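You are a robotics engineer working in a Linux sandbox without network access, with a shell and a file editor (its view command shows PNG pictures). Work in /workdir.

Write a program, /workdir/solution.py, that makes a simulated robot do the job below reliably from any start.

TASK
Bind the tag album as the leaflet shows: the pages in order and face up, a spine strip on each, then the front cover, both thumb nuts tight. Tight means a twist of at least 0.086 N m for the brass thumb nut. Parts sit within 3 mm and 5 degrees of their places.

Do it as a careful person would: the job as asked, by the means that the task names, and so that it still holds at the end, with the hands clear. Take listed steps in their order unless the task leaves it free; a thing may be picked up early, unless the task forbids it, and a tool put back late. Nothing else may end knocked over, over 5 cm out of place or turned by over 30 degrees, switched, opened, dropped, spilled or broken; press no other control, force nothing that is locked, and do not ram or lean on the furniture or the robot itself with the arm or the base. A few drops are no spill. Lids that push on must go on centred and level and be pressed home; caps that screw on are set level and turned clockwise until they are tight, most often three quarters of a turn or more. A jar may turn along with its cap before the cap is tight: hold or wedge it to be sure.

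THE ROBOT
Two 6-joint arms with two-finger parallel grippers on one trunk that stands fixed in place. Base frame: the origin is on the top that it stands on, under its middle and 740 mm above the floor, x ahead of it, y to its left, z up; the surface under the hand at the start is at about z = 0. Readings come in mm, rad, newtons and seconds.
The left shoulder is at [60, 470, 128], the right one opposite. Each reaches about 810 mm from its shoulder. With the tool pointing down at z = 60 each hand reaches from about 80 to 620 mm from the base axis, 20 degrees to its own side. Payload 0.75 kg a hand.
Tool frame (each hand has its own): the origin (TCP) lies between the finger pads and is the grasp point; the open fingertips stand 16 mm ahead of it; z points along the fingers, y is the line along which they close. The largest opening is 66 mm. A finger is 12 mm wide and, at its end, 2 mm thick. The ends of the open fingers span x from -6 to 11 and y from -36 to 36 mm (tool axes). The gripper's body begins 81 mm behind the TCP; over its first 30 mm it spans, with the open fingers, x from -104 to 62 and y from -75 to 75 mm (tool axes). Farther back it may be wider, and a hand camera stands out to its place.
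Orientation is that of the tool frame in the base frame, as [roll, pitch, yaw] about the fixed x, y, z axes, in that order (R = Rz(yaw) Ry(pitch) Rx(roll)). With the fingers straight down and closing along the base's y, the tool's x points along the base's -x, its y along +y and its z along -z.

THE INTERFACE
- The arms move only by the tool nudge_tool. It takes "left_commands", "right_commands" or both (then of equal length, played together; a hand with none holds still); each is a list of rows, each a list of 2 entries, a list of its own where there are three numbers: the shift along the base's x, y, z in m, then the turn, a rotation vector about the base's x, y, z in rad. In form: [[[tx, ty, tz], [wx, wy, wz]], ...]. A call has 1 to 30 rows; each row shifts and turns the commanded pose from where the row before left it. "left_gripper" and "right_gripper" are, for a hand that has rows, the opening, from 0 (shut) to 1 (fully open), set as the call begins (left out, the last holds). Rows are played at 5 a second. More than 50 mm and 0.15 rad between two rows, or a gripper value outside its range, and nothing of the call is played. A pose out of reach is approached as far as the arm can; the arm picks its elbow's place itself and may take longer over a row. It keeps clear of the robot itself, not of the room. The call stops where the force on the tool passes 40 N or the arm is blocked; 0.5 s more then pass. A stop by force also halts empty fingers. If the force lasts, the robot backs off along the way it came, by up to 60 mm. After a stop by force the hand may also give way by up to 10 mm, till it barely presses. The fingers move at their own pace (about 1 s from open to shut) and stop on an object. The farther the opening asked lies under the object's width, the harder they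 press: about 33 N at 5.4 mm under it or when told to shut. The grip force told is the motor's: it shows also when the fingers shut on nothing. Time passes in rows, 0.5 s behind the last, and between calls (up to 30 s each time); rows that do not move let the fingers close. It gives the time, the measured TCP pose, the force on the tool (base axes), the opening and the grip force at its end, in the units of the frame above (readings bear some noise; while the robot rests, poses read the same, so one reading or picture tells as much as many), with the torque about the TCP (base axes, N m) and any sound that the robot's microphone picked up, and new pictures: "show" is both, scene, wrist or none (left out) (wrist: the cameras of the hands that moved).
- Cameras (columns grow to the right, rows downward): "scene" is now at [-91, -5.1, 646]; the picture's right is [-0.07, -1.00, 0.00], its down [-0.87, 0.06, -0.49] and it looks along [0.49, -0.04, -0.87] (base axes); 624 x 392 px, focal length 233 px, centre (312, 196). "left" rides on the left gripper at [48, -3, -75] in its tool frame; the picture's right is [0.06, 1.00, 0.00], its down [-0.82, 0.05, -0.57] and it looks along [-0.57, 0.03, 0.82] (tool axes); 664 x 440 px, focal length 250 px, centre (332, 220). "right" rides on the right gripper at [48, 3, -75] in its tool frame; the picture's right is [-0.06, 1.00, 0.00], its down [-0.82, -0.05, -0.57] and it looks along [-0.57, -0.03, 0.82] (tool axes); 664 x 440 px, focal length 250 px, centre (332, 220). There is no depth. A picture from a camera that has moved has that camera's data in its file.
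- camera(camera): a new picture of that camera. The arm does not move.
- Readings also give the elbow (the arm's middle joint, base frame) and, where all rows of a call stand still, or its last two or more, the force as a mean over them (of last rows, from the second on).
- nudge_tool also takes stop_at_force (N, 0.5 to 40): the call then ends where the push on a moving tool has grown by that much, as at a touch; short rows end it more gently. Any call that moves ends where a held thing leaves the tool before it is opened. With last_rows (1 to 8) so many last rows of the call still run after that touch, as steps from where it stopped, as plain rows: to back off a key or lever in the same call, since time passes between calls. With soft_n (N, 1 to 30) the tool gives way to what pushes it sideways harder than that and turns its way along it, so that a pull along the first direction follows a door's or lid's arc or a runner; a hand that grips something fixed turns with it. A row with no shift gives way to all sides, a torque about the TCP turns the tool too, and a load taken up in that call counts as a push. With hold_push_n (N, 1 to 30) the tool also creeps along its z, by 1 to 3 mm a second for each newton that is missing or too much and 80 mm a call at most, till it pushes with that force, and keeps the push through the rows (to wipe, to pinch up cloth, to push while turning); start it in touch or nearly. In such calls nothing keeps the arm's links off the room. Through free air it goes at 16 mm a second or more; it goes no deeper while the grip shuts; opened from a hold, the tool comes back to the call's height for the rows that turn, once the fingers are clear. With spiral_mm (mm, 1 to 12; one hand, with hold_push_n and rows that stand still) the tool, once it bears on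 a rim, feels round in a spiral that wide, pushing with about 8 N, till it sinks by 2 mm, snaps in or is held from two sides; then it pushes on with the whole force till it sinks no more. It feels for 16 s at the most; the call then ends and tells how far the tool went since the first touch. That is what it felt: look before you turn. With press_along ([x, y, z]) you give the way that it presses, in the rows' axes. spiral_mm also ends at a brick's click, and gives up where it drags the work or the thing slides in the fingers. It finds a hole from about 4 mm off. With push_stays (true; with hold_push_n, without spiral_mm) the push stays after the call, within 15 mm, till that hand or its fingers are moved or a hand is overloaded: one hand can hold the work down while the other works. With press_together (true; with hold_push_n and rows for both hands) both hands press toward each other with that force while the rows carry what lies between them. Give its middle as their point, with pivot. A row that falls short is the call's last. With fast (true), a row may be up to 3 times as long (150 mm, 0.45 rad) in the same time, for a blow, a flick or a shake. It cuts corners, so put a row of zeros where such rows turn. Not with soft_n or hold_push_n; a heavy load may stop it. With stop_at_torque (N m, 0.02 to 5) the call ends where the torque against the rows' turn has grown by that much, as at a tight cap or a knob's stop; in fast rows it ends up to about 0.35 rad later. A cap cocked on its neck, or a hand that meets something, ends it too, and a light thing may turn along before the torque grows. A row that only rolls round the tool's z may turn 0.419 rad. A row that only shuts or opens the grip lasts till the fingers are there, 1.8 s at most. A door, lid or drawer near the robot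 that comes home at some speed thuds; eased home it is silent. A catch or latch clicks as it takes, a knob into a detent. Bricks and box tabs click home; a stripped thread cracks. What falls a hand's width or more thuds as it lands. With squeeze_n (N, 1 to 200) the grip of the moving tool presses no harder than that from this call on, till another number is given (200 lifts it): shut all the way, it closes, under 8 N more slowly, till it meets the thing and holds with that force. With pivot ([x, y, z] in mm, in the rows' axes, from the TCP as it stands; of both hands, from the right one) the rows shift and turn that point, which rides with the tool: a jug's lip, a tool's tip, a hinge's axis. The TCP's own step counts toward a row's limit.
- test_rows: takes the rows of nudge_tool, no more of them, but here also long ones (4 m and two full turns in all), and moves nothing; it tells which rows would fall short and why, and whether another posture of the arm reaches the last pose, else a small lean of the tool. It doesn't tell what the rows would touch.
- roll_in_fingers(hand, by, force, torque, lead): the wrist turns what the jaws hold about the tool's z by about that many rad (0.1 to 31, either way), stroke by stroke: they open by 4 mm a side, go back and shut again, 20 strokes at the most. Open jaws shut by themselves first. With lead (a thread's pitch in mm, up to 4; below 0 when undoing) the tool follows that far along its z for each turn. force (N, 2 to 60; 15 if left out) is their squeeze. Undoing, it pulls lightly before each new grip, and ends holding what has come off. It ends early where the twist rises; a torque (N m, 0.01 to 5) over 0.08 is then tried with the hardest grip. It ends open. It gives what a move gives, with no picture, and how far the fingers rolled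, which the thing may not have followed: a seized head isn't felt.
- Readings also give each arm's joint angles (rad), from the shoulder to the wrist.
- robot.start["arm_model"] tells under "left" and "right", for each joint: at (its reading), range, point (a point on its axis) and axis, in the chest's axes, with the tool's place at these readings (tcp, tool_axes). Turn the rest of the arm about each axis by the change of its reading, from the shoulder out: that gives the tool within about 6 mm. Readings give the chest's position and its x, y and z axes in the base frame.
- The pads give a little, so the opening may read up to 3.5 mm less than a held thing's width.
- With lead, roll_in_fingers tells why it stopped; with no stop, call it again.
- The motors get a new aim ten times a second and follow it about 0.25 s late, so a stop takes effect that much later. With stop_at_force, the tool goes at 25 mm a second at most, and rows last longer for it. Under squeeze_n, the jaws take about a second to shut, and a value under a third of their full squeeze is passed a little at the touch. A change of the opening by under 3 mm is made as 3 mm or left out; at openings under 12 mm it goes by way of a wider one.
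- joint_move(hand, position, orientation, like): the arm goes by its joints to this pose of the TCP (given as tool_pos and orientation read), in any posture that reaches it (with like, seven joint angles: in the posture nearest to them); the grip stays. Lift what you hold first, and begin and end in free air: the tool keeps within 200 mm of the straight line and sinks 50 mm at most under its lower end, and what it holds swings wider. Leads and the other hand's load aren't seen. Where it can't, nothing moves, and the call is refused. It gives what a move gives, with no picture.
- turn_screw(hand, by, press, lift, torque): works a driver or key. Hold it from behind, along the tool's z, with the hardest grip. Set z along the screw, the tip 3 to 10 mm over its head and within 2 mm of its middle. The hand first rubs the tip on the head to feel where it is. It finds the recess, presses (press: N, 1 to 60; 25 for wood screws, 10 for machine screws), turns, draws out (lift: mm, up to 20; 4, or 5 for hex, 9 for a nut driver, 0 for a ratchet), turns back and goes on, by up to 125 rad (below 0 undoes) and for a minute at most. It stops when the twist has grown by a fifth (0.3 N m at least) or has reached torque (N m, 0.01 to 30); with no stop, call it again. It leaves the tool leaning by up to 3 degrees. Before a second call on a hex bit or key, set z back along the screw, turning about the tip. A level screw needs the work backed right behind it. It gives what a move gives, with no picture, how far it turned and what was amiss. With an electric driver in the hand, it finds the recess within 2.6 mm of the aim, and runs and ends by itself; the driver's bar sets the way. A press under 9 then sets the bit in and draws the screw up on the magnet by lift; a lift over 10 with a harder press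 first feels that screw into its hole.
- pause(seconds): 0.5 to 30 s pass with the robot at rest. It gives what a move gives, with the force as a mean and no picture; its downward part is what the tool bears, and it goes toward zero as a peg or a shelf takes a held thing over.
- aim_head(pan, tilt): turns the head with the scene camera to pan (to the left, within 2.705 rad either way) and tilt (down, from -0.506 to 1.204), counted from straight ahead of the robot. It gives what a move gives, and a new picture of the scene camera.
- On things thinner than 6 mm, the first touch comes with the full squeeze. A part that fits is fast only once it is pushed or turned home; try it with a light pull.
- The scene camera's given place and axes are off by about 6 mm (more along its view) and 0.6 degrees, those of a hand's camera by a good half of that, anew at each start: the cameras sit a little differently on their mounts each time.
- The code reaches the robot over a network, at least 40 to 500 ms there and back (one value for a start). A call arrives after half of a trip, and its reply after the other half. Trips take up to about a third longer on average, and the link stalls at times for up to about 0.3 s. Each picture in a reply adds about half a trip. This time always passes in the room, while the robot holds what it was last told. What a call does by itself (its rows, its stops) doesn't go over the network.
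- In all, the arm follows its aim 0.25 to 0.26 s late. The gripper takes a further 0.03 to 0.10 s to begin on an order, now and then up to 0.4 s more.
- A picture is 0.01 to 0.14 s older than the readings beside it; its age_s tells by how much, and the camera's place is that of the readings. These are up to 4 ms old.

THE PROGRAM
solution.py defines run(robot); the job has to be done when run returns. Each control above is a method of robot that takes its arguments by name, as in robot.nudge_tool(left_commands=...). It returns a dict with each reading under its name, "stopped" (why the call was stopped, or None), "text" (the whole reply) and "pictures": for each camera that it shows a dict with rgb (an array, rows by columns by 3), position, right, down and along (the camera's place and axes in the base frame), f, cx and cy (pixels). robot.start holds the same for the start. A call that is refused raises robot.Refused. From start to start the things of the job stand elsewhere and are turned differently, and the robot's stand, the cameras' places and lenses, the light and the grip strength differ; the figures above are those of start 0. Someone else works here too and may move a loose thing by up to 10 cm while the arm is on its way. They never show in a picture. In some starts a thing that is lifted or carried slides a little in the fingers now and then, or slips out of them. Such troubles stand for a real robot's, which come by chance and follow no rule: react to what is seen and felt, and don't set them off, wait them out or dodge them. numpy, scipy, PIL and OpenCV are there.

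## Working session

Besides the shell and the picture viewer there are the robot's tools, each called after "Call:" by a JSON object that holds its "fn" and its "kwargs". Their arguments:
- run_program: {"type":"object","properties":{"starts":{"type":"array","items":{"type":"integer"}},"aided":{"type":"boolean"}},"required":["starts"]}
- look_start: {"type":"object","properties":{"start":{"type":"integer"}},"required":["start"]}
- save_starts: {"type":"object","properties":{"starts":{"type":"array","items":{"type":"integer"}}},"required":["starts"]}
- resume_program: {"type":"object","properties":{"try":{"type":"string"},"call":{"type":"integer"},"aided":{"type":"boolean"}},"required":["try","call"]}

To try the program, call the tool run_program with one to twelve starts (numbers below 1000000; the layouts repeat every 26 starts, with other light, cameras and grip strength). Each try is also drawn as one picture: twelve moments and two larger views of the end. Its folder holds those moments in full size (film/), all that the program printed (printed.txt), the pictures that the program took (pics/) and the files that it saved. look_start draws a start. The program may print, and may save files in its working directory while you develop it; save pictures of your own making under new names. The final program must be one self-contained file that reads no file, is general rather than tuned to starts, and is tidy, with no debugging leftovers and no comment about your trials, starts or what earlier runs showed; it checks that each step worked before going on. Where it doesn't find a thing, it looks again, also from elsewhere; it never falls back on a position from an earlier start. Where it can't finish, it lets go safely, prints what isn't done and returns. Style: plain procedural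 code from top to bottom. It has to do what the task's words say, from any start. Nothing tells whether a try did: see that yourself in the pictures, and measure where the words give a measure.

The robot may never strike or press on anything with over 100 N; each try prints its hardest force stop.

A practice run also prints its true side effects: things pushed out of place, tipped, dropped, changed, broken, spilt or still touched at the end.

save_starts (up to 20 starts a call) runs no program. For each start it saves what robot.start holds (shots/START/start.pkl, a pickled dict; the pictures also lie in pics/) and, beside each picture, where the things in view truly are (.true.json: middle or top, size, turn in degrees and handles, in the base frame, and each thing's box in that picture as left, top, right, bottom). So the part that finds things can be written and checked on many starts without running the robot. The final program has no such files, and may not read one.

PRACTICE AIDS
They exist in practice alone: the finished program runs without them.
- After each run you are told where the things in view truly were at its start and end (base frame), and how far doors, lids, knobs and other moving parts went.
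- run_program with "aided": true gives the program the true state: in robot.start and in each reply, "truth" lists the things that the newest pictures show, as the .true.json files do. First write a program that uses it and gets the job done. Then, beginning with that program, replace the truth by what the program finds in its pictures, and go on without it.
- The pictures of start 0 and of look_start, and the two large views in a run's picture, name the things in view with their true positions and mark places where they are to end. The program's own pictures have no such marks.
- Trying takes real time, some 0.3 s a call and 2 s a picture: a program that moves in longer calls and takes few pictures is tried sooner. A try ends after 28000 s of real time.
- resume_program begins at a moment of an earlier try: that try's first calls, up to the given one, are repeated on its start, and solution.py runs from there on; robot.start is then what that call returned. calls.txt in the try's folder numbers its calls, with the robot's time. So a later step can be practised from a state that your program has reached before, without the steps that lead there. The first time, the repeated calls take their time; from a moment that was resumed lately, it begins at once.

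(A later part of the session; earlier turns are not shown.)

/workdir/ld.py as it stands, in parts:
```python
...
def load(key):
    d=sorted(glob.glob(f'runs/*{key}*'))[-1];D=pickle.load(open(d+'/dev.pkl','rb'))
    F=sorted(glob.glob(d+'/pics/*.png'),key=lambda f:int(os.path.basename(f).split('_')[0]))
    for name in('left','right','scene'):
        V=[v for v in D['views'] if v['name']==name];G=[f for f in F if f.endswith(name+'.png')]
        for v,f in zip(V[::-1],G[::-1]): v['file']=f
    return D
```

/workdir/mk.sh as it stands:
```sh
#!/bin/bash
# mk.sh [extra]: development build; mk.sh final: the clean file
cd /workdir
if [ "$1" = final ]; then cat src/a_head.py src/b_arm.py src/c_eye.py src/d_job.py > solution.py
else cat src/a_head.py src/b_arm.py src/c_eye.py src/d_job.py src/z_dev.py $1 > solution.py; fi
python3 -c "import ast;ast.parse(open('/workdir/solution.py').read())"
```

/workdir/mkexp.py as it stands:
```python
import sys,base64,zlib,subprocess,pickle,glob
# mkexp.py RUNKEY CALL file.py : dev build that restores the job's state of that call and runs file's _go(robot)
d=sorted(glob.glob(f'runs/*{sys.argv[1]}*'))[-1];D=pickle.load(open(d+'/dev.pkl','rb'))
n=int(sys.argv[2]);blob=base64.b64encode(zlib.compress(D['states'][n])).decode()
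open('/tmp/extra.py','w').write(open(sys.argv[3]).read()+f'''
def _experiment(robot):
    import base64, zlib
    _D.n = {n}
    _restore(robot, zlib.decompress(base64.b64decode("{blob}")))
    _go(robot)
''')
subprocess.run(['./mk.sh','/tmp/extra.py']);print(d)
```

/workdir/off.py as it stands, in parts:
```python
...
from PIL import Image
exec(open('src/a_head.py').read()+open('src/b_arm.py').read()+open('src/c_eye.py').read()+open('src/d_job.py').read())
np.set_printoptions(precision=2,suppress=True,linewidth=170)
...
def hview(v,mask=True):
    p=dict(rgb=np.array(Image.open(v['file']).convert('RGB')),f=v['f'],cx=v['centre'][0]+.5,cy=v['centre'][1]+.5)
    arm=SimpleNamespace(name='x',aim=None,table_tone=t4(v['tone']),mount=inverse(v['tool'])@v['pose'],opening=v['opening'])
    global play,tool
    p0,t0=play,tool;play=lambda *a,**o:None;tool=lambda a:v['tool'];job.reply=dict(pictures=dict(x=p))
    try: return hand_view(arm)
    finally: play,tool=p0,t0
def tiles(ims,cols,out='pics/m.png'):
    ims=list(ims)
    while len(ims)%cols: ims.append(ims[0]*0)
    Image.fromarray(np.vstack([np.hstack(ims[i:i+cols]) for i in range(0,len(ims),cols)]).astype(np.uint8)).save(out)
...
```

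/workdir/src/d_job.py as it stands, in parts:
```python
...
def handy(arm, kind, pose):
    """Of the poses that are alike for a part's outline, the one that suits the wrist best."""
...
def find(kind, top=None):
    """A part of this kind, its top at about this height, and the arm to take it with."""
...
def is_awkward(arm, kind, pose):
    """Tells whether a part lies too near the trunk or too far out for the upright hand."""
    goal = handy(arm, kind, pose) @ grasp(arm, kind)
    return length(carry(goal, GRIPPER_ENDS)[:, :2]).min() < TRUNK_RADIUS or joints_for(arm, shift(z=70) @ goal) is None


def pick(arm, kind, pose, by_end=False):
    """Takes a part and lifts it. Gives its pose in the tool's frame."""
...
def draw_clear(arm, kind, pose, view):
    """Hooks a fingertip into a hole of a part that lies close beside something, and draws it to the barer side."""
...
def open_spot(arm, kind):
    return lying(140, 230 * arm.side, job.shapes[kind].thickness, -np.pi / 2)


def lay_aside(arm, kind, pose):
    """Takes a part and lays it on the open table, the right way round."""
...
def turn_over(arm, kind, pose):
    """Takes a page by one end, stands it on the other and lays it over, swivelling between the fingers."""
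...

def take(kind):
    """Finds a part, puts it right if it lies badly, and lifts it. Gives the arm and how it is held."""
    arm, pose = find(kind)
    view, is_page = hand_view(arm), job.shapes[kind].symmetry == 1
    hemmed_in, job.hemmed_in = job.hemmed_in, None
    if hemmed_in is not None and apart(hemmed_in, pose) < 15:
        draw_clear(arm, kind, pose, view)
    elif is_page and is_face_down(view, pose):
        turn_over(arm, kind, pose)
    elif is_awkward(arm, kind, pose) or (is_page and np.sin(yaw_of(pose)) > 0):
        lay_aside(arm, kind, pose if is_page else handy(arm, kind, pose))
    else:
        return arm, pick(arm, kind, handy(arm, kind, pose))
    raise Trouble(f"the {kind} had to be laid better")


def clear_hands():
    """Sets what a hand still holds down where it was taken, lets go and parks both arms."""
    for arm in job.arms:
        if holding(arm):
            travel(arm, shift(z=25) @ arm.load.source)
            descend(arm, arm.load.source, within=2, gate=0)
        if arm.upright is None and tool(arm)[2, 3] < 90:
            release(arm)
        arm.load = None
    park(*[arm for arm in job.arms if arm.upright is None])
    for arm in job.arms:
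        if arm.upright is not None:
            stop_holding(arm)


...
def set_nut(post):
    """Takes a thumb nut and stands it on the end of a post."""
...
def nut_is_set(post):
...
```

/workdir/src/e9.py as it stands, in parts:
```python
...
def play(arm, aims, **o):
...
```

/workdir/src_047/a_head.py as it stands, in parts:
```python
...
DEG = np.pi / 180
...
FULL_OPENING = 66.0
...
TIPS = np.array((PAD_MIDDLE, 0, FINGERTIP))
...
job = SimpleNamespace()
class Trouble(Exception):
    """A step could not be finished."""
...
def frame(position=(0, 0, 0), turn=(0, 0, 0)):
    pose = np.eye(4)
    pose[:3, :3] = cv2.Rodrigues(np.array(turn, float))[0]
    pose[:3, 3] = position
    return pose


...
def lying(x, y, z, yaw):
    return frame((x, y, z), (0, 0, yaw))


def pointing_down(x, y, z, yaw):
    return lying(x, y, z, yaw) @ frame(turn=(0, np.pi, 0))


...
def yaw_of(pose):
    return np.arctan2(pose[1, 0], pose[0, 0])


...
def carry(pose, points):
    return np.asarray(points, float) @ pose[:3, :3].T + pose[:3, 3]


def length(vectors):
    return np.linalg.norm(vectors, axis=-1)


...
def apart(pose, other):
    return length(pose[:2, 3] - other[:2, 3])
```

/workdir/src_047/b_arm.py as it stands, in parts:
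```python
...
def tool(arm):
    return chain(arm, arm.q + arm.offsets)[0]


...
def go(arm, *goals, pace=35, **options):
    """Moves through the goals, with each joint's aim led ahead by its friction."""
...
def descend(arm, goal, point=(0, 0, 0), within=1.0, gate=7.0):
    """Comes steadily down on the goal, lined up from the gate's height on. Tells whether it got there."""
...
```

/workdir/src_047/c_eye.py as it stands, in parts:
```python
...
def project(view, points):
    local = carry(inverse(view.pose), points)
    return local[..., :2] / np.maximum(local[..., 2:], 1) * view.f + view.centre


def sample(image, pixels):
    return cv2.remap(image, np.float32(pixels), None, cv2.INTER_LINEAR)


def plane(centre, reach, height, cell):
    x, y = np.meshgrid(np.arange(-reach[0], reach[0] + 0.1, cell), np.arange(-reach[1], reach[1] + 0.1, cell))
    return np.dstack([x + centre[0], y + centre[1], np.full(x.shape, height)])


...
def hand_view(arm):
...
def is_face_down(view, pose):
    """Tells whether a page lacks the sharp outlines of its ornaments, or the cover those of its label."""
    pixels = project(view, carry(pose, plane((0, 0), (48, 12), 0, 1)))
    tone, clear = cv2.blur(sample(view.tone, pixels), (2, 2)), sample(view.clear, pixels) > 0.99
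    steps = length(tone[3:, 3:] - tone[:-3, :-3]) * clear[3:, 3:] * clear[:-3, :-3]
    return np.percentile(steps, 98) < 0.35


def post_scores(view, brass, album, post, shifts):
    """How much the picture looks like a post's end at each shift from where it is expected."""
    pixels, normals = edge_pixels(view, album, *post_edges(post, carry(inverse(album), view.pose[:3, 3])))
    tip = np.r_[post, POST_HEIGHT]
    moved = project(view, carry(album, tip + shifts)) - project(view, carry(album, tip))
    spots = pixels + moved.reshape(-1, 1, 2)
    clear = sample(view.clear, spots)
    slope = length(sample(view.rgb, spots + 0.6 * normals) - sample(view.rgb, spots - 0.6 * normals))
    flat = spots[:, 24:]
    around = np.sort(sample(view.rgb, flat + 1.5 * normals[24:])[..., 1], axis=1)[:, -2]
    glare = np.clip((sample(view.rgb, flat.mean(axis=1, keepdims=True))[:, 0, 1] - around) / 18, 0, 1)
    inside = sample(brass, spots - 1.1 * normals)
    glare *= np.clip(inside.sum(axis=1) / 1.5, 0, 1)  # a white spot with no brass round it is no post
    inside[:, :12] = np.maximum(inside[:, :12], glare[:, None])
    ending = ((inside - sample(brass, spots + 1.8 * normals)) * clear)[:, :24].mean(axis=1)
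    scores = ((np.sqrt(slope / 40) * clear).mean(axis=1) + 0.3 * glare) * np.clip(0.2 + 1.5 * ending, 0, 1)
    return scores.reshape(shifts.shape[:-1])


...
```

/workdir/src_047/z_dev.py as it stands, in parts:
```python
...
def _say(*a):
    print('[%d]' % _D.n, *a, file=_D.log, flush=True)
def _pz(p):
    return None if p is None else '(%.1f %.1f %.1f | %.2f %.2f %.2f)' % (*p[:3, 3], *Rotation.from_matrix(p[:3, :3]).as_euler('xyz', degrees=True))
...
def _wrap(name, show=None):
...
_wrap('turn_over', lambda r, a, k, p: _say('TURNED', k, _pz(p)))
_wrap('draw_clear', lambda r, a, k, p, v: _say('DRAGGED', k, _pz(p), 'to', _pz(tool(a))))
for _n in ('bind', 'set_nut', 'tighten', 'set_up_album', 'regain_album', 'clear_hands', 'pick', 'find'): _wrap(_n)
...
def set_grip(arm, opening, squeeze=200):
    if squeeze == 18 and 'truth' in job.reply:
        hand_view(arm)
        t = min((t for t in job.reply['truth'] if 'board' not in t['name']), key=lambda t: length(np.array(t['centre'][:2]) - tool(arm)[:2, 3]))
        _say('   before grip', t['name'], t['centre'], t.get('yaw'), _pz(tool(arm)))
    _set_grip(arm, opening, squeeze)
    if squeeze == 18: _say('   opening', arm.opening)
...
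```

Call:
{"fn": "resume_program", "kwargs": {"try": "runs/050_start18", "call": 714, "aided": true}}

```text
start 18: the program ran to its end; ended at 1386 s after 42 calls; force stops 0; side effects: album nut is still touched; picture: runs/052_start18/film.png
truly, at the start (base frame, mm): album back with two posts middle [374.0, -50.0, 23.0], turned -81.0 degrees; black spine strip middle [282.0, -400.0, 16.0], turned -90.0 degrees; teal tag page middle [390.0, 144.0, 17.0], turned -90.0 degrees; black spine strip middle [324.0, -400.0, 16.0], turned -90.0 degrees; cream tag page middle [304.0, 304.0, 17.0], turned -90.0 degrees; black spine strip middle [366.0, -400.0, 16.0], turned -90.0 degrees; red tag page middle [390.0, 304.0, 17.0], turned -90.0 degrees; black spine strip middle [408.0, -400.0, 16.0], turned -90.0 degrees; blue tag page middle [304.0, 144.0, 17.0], turned -90.0 degrees; album front cover middle [388.0, -240.0, 16.0], turned -90.0 degrees; brass thumb nut middle [297.0, -208.0, 13.0], turned -90.0 degrees; brass thumb nut middle [293.0, -262.0, 13.0], turned -100.0 degrees; album parts board middle [345.0, -320.0, 7.0], turned -90.0 degrees; tag page board middle [347.0, 224.0, 7.0], turned -90.0 degrees; tag album leaflet middle [587.0, -108.0, 133.0], turned -87.0 degrees; napkin middle [300.0, -603.0, 20.0], its own corners [[291.0, -515.0, 1.0], [278.0, -585.0, 6.0], [290.0, -707.0, 1.0], [381.0, -543.0, 1.0]], 24% lying open
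truly, at the end (base frame, mm): album back with two posts middle [141.0, -2.0, 23.0], turned -89.0 degrees; teal tag page middle [141.0, -2.0, 12.0], turned -90.0 degrees; cream tag page middle [141.0, -2.0, 18.0], turned -89.0 degrees; red tag page middle [141.0, -2.0, 24.0], turned -89.0 degrees; black spine strip middle [158.0, -2.0, 31.0], turned -89.0 degrees; blue tag page middle [141.0, -3.0, 30.0], turned -89.0 degrees; album front cover middle [141.0, -3.0, 35.0], turned -90.0 degrees; brass thumb nut middle [159.0, -44.0, 48.0], turned -101.0 degrees; brass thumb nut middle [160.0, 65.0, 62.0], turned -73.0 degrees; rumpled yellow t-shirt middle [290.0, 524.0, 28.0], its own corners (two of the hem, then the upper outer ends) [[227.0, 542.0, 2.0], [256.0, 455.0, 2.0], [286.0, 428.0, 1.0], [246.0, 606.0, 1.0]], the middle of its top edge [389.0, 503.0, 2.0], 20% lying open; tag page board middle [347.0, 224.0, 7.0], turned -90.0 degrees; pad of kraft card middle [645.0, 520.0, 9.0], turned -83.0 degrees; album parts board middle [344.0, -320.0, 7.0], turned -90.0 degrees
```

```bash
cd /workdir; grep -v "  fit" runs/052_start18/dev.txt | cut -c1-200; python3 - <<'E'
import pickle
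D=pickle.load(open('/workdir/runs/052_start18/dev.pkl','rb'))
print([(v['n'],v['name']) for v in D['views']])
E
```

```text
[716] == set_nut [0]
[718]   nut [(203.6 -50.4 42.5 | -2.50 -0.09 -95.78) 0.47]
[720] survey nut [(287, 417), (227, 465), (200, 498), (194, -57), (377, 540), (200, 528)]
[722]   nut [(245.5 449.1 17.1 | 0.51 -0.54 -92.04) 0.33]
[724]   nut [(270.1 443.8 13.6 | -0.43 0.49 -95.25) 0.35]
[724]   nut [(317.8 459.1 20.6 | -1.72 -0.39 -78.35) 0.34]
[726]   nut [(270.7 443.2 10.9 | -1.66 0.62 -99.35) 0.41]
[726]   nut [(305.1 433.7 19.3 | -0.17 0.42 -89.60) 0.36]
[729]   nut [(211.3 -49.0 11.1 | -0.05 -0.39 -101.40) 0.88]
[729]   nut [(211.1 -49.7 13.0 | -0.06 -0.62 -101.36) 0.81]
[731]   nut [(211.2 -48.8 10.2 | -0.03 -0.42 -101.39) 0.96]
[731]   nut [(211.0 -49.5 13.0 | -0.08 -0.67 -101.39) 0.81]
[745]   descend True z 18.0 [ 0.19 -0.38  0.76] [-0.1   0.07 -0.27] F [-1.0, -1.3, 1.8]
[746]    before grip brass thumb nut [207.0, -54.0, 7.0] -86.0 (211.3 -46.3 17.1 | -179.95 0.11 -101.12)
[747]    opening 23.8
[754]   descend True z 72.2 [0.16 0.3  0.9 ] [ 0.03 -0.29  0.09] F [1.0, 1.9, 0.3]
[755]   nut [(162.6 69.9 67.2 | 0.53 -1.09 -96.09) 0.36]
[755] look_in_hand TROUBLE the nut is not seen in the hand
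[755] set_nut TROUBLE the nut is not seen in the hand
[755] failed the nut is not seen in the hand
[756]    truth brass thumb [159.0, -44.0, 48.0] -101.0 0 [42.0, 55.0]
[756]    truth brass thumb [160.0, 65.0, 62.0] -73.0 180 [55.0, 68.0]
[756] held
[(718, 'right'), (720, 'scene'), (722, 'left'), (724, 'left'), (726, 'left'), (729, 'right'), (731, 'right'), (732, 'right'), (746, 'right'), (755, 'right')]
```

```bash
cd /workdir; cat > /tmp/nu.py <<'E'
exec(open('/workdir/off.py').read())
ims=[]
for d in sorted(glob.glob('runs/0*')):
    if d[5:8]<'045' or not os.path.exists(d+'/dev.pkl'): continue
    D=load(d[5:])
    for v in D['views']:
        F=[f for f in v['fits'] if f['colour']=='None' and f['share']>.68 and f['pose'][2,3]<25]
        if not F or v['tool'][2,3]>105: continue
        f=F[-1];view=hview(v)
        px=project(view,carry(f['pose'],plane((0,0),(15,15),0,.25)))
        im=np.clip(cv2.remap(view.rgb,np.float32(px),None,cv2.INTER_CUBIC),0,255).astype(np.uint8)
        cv2.putText(im,d[5:8]+d[14:]+' %d'%v['n'],(2,11),0,.35,(0,255,0));ims.append(im)
print(len(ims));tiles(ims[-70:],10)
E
python3 /tmp/nu.py
```

```text
35
```

View /workdir/pics/m.png

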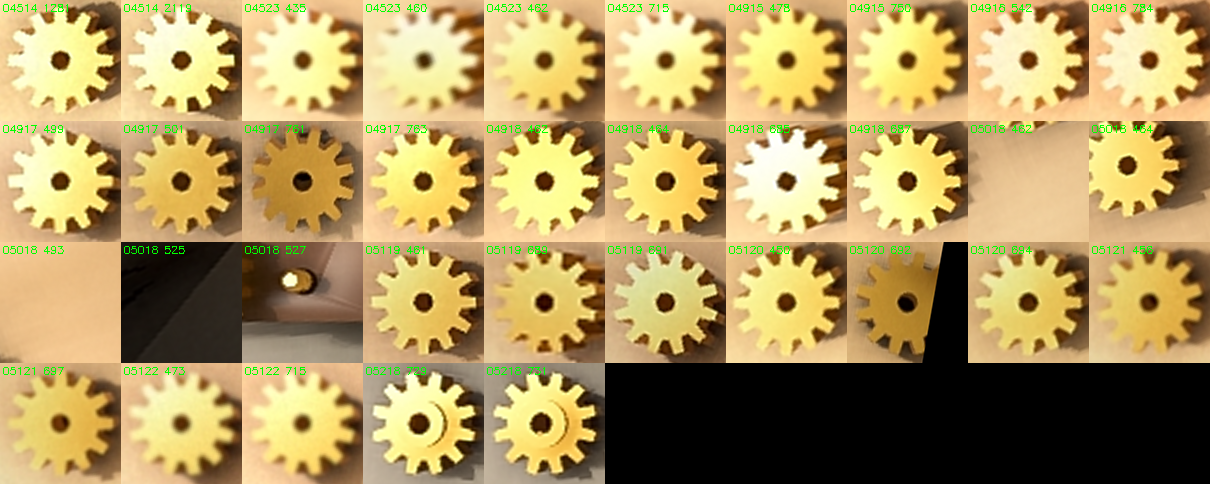

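```bash
cd /workdir; cat > /tmp/nu.py <<'E'
exec(open('/workdir/off.py').read())
def score(view,pose,blur=0):
    grid = plane((0, 0), (9, 9), 0, 0.5)
    t=view.tone[...,3] if not blur else cv2.GaussianBlur(view.tone[...,3],(0,0),blur)
    light = sample(t, project(view, carry(pose, grid)))
    dip = cv2.morphologyEx(light, cv2.MORPH_BLACKHAT, np.ones((7, 7)))
    ring=(length(grid) > 4.5) & (length(grid) < 7.5)
    return [round(float(np.percentile(dip[ring], p)),3) for p in (90,95)], round(float(sample(view.clear, project(view, carry(pose, grid)))[ring].mean()),2)
for d in sorted(glob.glob('runs/0*')):
    if d[5:8]<'029' or d[5:8]=='050' or not os.path.exists(d+'/dev.pkl'): continue
    D=load(d[5:])
    for v in D['views']:
        F=[f for f in v['fits'] if f['colour']=='None' and f['share']>.68 and f['pose'][2,3]<25]
        if not F or v['tool'][2,3]>105: continue
        f=F[-1];view=hview(v)
        print(d[5:],v['n'],score(view,f['pose']), *([score(view,f['pose'],b)[0] for b in(.7,1,1.4)] if d[5:8]=='052' else []))
E
python3 /tmp/nu.py | sort -t[ -k2 | tail -12
```

```text
029_start0 901 ([0.008, 0.01], 1.0)
030_start4 466 ([0.009, 0.011], 1.0)
049_start16 542 ([0.009, 0.011], 1.0)
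049_start16 784 ([0.01, 0.013], 1.0)
051_start19 461 ([0.011, 0.014], 1.0)
049_start17 501 ([0.014, 0.017], 1.0)
032_start8 501 ([0.015, 0.018], 1.0)
049_start17 761 ([0.018, 0.021], 1.0)
031_start4 700 ([0.019, 0.025], 1.0)
051_start20 692 ([0.022, 0.037], 0.85)
052_start18 731 ([0.127, 0.212], 1.0) [0.115, 0.158] [0.095, 0.127] [0.066, 0.096]
052_start18 729 ([0.2, 0.294], 1.0) [0.159, 0.215] [0.13, 0.172] [0.092, 0.126]
```

```bash
cd /workdir; python3 - <<'E'
p='src/c_eye.py'
s=open(p).read()
old='''def post_scores('''
new='''def is_collar_up(view, pose):
    """Tells whether a nut shows the dark edge of the collar that belongs underneath."""
    grid = plane((0, 0), (9, 9), 0, 0.5)
    pixels = project(view, carry(pose, grid))
    dips = cv2.morphologyEx(sample(view.tone[..., 3], pixels), cv2.MORPH_BLACKHAT, np.ones((7, 7)))
    return np.percentile((dips * sample(view.clear, pixels))[np.abs(length(grid) - 6) < 1.5], 95) > 0.07


def post_scores('''
s=s.replace(old,new,1)
open(p,'w').write(s)
p='src/d_job.py'
s=open(p).read()
old=s[s.index('def take(kind)'):s.index('def clear_hands')]
new='''def roll_over(arm, pose):
    """Rolls a nut onto its rim and on to its other face. Each grip turns it far enough to topple."""
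    def leaning(lean, height):
        middle = lying(*pose[:2, 3], height, yaw_of(pose)) @ pointing_down(0, 0, 0, np.pi * (arm.side < 0))
        return middle @ frame(turn=(0, lean * DEG, 0)) @ frame((0, 0, 2) - TIPS)

    for before, after in ((5, 12), (13, 7)):  # the height of its middle
        go(arm, leaning(0, 50), leaning(-20, 45), leaning(-40, 38), pace=15)
        descend(arm, leaning(-40, before), TIPS, within=1.5)
        set_grip(arm, 0, squeeze=18)
        go(arm, leaning(-40, 40), leaning(-20, 40), leaning(36, 40), pace=15)
        descend(arm, leaning(36, after), TIPS, within=2, gate=0)
        release(arm)
        set_grip(arm, FULL_OPENING)


def take(kind):
    """Finds a part, puts it right if it lies badly, and lifts it. Gives the arm and how it is held."""
    arm, pose = find(kind)
    view, is_page = hand_view(arm), job.shapes[kind].symmetry == 1
    hemmed_in, job.hemmed_in = job.hemmed_in, None
    collar_up = kind == "nut" and is_collar_up(view, pose)
    if hemmed_in is not None and apart(hemmed_in, pose) < 15:
        draw_clear(arm, kind, pose, view)
    elif is_page and is_face_down(view, pose):
        turn_over(arm, kind, pose)
    elif collar_up and apart(pose, open_spot(arm, kind)) < 25:
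        roll_over(arm, handy(arm, kind, pose))
    elif collar_up or is_awkward(arm, kind, pose) or (is_page and np.sin(yaw_of(pose)) > 0):
        lay_aside(arm, kind, pose if is_page else handy(arm, kind, pose))
    else:
        return arm, pick(arm, kind, handy(arm, kind, pose))
    raise Trouble(f"the {kind} had to be laid better")


'''
s=s.replace(old,new)
open(p,'w').write(s)
p='src/z_dev.py'
s=open(p).read()
s=s.replace("_wrap('draw_clear'","_wrap('roll_over', lambda r, a, p: _say('ROLLED', _pz(p)))\n_wrap('draw_clear'")
open(p,'w').write(s)
E
cat > src/e10.py <<'E'
_rel = release
def release(arm):
    def rep(l):
        play(arm, [arm.aim], show='both')
        _say(l, 'tips', carry(tool(arm), TIPS), arm.q, arm.opening, [(t['centre'], t['yaw'], t['tilt']) for t in job.reply['truth'] if 'nut' in t['name']])
    rep('before release'); _rel(arm); rep('released')
def _go(robot):
    clear_hands()
    job.places['nut'] = [lying(207, -54, 13, 0)]
    for _ in range(4):
        try:
            set_nut(0); break
        except Trouble as t: _say('failed', t); clear_hands()
    _say(nut_is_set(0))
E
python3 mkexp.py 050_start18 714 src/e10.py
```

```text
runs/050_start18
```

Call:
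{"fn": "resume_program", "kwargs": {"try": "runs/050_start18", "call": 714, "aided": true}}

```text
start 18: the program ran to its end; ended at 1395 s after 46 calls; force stops 0; side effects: none; picture: runs/053_start18/film.png
truly, at the start (base frame, mm): album back with two posts middle [374.0, -50.0, 23.0], turned -81.0 degrees; black spine strip middle [282.0, -400.0, 16.0], turned -90.0 degrees; teal tag page middle [390.0, 144.0, 17.0], turned -90.0 degrees; black spine strip middle [324.0, -400.0, 16.0], turned -90.0 degrees; cream tag page middle [304.0, 304.0, 17.0], turned -90.0 degrees; black spine strip middle [366.0, -400.0, 16.0], turned -90.0 degrees; red tag page middle [390.0, 304.0, 17.0], turned -90.0 degrees; black spine strip middle [408.0, -400.0, 16.0], turned -90.0 degrees; blue tag page middle [304.0, 144.0, 17.0], turned -90.0 degrees; album front cover middle [388.0, -240.0, 16.0], turned -90.0 degrees; brass thumb nut middle [297.0, -208.0, 13.0], turned -90.0 degrees; brass thumb nut middle [293.0, -262.0, 13.0], turned -100.0 degrees; album parts board middle [345.0, -320.0, 7.0], turned -90.0 degrees; tag page board middle [347.0, 224.0, 7.0], turned -90.0 degrees; tag album leaflet middle [587.0, -108.0, 133.0], turned -87.0 degrees; napkin middle [300.0, -603.0, 20.0], its own corners [[291.0, -515.0, 1.0], [278.0, -585.0, 6.0], [290.0, -707.0, 1.0], [381.0, -543.0, 1.0]], 24% lying open
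truly, at the end (base frame, mm): 
me']), key=lambda t: length(np.array(t['centre'][:2]) - tool(arm)[:2, 3]))
ValueError: min() iterable argument is empty
```

```bash
cd /workdir; grep -v "  fit" runs/053_start18/dev.txt | cut -c1-250 | head -30; ls runs/053_start18/pics
```

```text
[716] == set_nut [0]
[718]   nut [(211.3 -48.9 10.9 | -0.10 -0.52 -11.56) 0.88]
[718]   nut [(211.3 -49.6 13.0 | -0.57 -0.16 -11.47) 0.82]
[729]   descend True z 18.0 [ 0.21 -0.95  0.27] [-0.72 -0.45  0.2 ] F [1.9, -0.7, 4.1]
[730]    before grip brass thumb nut [207.0, -54.0, 7.0] -86.0 (211.7 -45.5 17.5 | 179.42 0.61 -101.67)
[731]    opening 23.8
[737]   descend True z 17.7 [-0.36 -0.    0.61] [ 0.24  0.31 -0.94] F [-0.6, -0.4, 5.4]
[738] before release tips [ 140.42 -228.97    1.01] [ 1.26 -0.05  2.42 -0.06  0.8  -0.35] 23.8 [([159.0, -43.0, 48.0], -103.0, 0), ([135.0, -236.0, 7.0], -74.0, 180)]
[741] released tips [ 139.14 -228.74   67.45] [ 1.26 -0.22  2.32 -0.06  1.05 -0.34] 34.7 []
[741] ASIDE nut (211.3 -49.6 13.0 | 0.16 -0.57 -101.47)
[741] set_nut TROUBLE the nut had to be laid better
[741] failed the nut had to be laid better
[742] before release tips [ 139.25 -228.67   67.44] [ 1.27 -0.22  2.32 -0.06  1.05 -0.34] 34.7 []
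[745] released tips [ 138.3 -228.6   88.6] [ 1.27 -0.26  2.28 -0.05  1.13 -0.33] 45.6 []
[746] == set_nut [0]
[748]   nut [(140.1 -229.8 12.4 | 0.49 -0.00 -89.21) 0.88]
[748]   nut [(140.1 -230.0 13.0 | 0.10 -0.14 -89.15) 0.87]
[759]   descend False z 17.7 [ 0.39  0.16 -1.86] [0.13 0.17 0.06] F [1.6, 0.8, 0.3]
[760] Traceback (most recent call last):
  File "solution.py", line 1506, in run
    try: (globals().get('_experiment') or _run)(_Robot(robot))
         ~~~~~~~~~~~~~~~~~~~~~~~~~~~~~~~~~~~~~~^^^^^^^^^^^^^^^
  File "solution.py", line 1540, in _experiment
    _go(robot)
    ~~~^^^^^^^
  File "solution.py", line 1532, in _go
    set_nut(0); break
    ~~~~~~~^^^
  File "solution.py", line 1442, in g
    try: r = f(*a, **o)
778_right.json
778_right.png
782_right.json
782_right.png
783_right.json
783_right.png
794_right.json
794_right.png
802_right.json
802_right.png
802_scene.json
802_scene.png
805_right.json
805_right.png
805_scene.json
805_scene.png
806_right.json
806_right.png
806_scene.json
806_scene.png
809_right.json
809_right.png
809_scene.json
809_scene.png
812_right.json
812_right.png
813_right.json
813_right.png
824_right.json
824_right.png
```

```bash
cd /workdir; sed -i "s/if squeeze == 18 and 'truth' in job.reply:/if squeeze == 18 and 'truth' in job.reply and False:/" src/z_dev.py; python3 mkexp.py 050_start18 714 src/e10.py
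```

```text
runs/050_start18
```

Call:
{"fn": "resume_program", "kwargs": {"try": "runs/050_start18", "call": 714, "aided": true}}

```text
start 18: the program ran to its end; ended at 1557 s after 128 calls; force stops 0; side effects: none; picture: runs/054_start18/film.png
truly, at the start (base frame, mm): album back with two posts middle [374.0, -50.0, 23.0], turned -81.0 degrees; black spine strip middle [282.0, -400.0, 16.0], turned -90.0 degrees; teal tag page middle [390.0, 144.0, 17.0], turned -90.0 degrees; black spine strip middle [324.0, -400.0, 16.0], turned -90.0 degrees; cream tag page middle [304.0, 304.0, 17.0], turned -90.0 degrees; black spine strip middle [366.0, -400.0, 16.0], turned -90.0 degrees; red tag page middle [390.0, 304.0, 17.0], turned -90.0 degrees; black spine strip middle [408.0, -400.0, 16.0], turned -90.0 degrees; blue tag page middle [304.0, 144.0, 17.0], turned -90.0 degrees; album front cover middle [388.0, -240.0, 16.0], turned -90.0 degrees; brass thumb nut middle [297.0, -208.0, 13.0], turned -90.0 degrees; brass thumb nut middle [293.0, -262.0, 13.0], turned -100.0 degrees; album parts board middle [345.0, -320.0, 7.0], turned -90.0 degrees; tag page board middle [347.0, 224.0, 7.0], turned -90.0 degrees; tag album leaflet middle [587.0, -108.0, 133.0], turned -87.0 degrees; napkin middle [300.0, -603.0, 20.0], its own corners [[291.0, -515.0, 1.0], [278.0, -585.0, 6.0], [290.0, -707.0, 1.0], [381.0, -543.0, 1.0]], 24% lying open
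truly, at the end (base frame, mm): album back with two posts middle [142.0, -3.0, 23.0], turned -89.0 degrees; teal tag page middle [142.0, -3.0, 12.0], turned -90.0 degrees; cream tag page middle [142.0, -3.0, 18.0], turned -89.0 degrees; red tag page middle [142.0, -3.0, 24.0], turned -89.0 degrees; blue tag page middle [142.0, -4.0, 30.0], turned -89.0 degrees; album front cover middle [142.0, -4.0, 35.0], turned -90.0 degrees; brass thumb nut middle [160.0, -45.0, 48.0], turned -104.0 degrees; brass thumb nut middle [159.0, 39.0, 48.0], turned 77.0 degrees; rumpled yellow t-shirt middle [290.0, 524.0, 28.0], its own corners (two of the hem, then the upper outer ends) [[227.0, 542.0, 2.0], [256.0, 455.0, 2.0], [286.0, 428.0, 1.0], [246.0, 606.0, 1.0]], the middle of its top edge [389.0, 503.0, 2.0], 20% lying open; tag page board middle [347.0, 224.0, 7.0], turned -90.0 degrees; album parts board middle [344.0, -320.0, 7.0], turned -90.0 degrees; pad of kraft card middle [645.0, 520.0, 9.0], turned -83.0 degrees; tag album leaflet middle [587.0, -108.0, 133.0], turned -87.0 degrees
```

```bash
cd /workdir; grep -v "  fit" runs/054_start18/dev.txt | cut -c1-250 | tail -n +12 | head -60
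```

```text
[742] before release tips [ 138.48 -230.92   67.01] [ 1.27 -0.22  2.33 -0.06  1.06 -0.34] 33.5 [([159.0, -45.0, 48.0], -104.0, 0), ([135.0, -236.0, 7.0], -74.0, 180)]
[745] released tips [ 137.82 -230.87   88.23] [ 1.27 -0.26  2.29 -0.06  1.14 -0.34] 43.7 [([159.0, -45.0, 48.0], -104.0, 0), ([135.0, -236.0, 7.0], -74.0, 180)]
[746] == set_nut [0]
[748]   nut [(140.3 -229.7 12.1 | -0.40 0.24 -89.57) 0.92]
[748]   nut [(140.3 -230.0 13.0 | -0.09 -0.17 -89.62) 0.88]
[759]   descend False z 17.7 [-0.16 -0.28 -2.13] [-0.29 -0.39  0.58] F [0.8, 0.9, 2.4]
[760]    opening 23.8
[769]   descend False z 21.6 [-0.46 -0.31 -0.62] [-0.09  1.86  1.14] F [0.7, 1.7, 4.6]
[770] before release tips [ 140.63 -231.08   11.01] [ 1.38  0.34  1.99 -0.21  1.45 -0.12] 23.8 [([159.0, -45.0, 48.0], -104.0, 0), ([136.0, -235.0, 13.0], -37.0, 101)]
[773] released tips [ 139.54 -231.33   71.35] [ 1.38  0.22  1.94 -0.2   1.63 -0.14] 34.7 [([159.0, -45.0, 48.0], -104.0, 0), ([136.0, -233.0, 13.0], -1.0, 90)]
[783]   descend True z 25.7 [ 0.4  -0.27 -0.16] [-0.07 -0.28  0.03] F [-0.1, 0.3, 2.2]
[784]    opening 23.8
[792]   descend False z 16.6 [ 0.72  0.11 -3.42] [0.55 1.23 0.8 ] F [0.6, 0.0, -0.4]
[793] before release tips [ 139.46 -231.29    8.7 ] [ 1.38  0.36  1.99 -0.2   1.46 -0.13] 23.8 [([159.0, -45.0, 48.0], -104.0, 0), ([135.0, -235.0, 8.0], 76.0, 8)]
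[796] released tips [ 138.88 -230.7    72.47] [ 1.38  0.22  1.93 -0.2   1.65 -0.15] 34.7 [([159.0, -45.0, 48.0], -104.0, 0), ([135.0, -234.0, 7.0], 75.0, 0)]
[797] ROLLED (140.3 -230.0 13.0 | -0.09 -0.17 -89.62)
[797] set_nut TROUBLE the nut had to be laid better
[797] failed the nut had to be laid better
[798] before release tips [ 138.78 -230.74   73.19] [ 1.38  0.22  1.93 -0.2   1.65 -0.15] 65.5 [([159.0, -45.0, 48.0], -104.0, 0), ([135.0, -234.0, 7.0], 75.0, 0)]
[801] released tips [ 138.59 -231.52   94.35] [ 1.38  0.19  1.9  -0.2   1.71 -0.15] 65.5 [([159.0, -45.0, 48.0], -104.0, 0), ([135.0, -234.0, 7.0], 75.0, 0)]
[802] == set_nut [0]
[804]   nut [(140.4 -227.9 14.9 | 0.22 0.24 -90.19) 0.97]
[804]   nut [(140.4 -227.3 13.0 | 0.08 0.41 -90.16) 1.00]
[817]   descend True z 18.0 [-0.84 -1.14  0.05] [-0.08  0.69 -0.06] F [1.7, 0.8, 2.0]
[818]    opening 23.8
[825]   descend True z 72.9 [-0.31 -0.62  0.06] [-0.09  0.11  0.96] F [1.9, 10.9, -0.7]
[826]   nut [(163.6 70.7 69.2 | -1.00 1.10 -89.26) 0.86]
[826]   held nut (3.8 -0.0 3.8 | 178.89 -1.01 0.09) opening 23.8 grip 15.7
[826]   posts [1.94 0.  ] [ 0.8 -2.7  0. ] 0.00
[836]   descend True z 58.1 [-0.22 -0.34  1.15] [0.01 0.21 0.01] F [0.8, 9.5, -0.3]
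[837] before release tips [161.54  44.75  40.93] [ 1.39  0.68  1.13 -0.07  1.37 -0.22] 23.8 [([160.0, -45.0, 48.0], -104.0, 0), ([159.0, 39.0, 48.0], 77.0, 0)]
[840] released tips [161.46  45.38  65.1 ] [ 1.39  0.66  1.08 -0.07  1.43 -0.23] 34.7 [([160.0, -45.0, 48.0], -104.0, 0), ([159.0, 39.0, 48.0], 77.0, 0)]
[842]   nut [(162.3 44.0 54.3 | 0.08 0.17 -88.25) 1.00]
[842] CHECK (0,) True (145.4 2.0 9.0 | 0.00 0.00 -90.18)
[842] True
```

```bash
cd /workdir; cp -r src src_054; ./mk.sh
```

```text
(no output)
```

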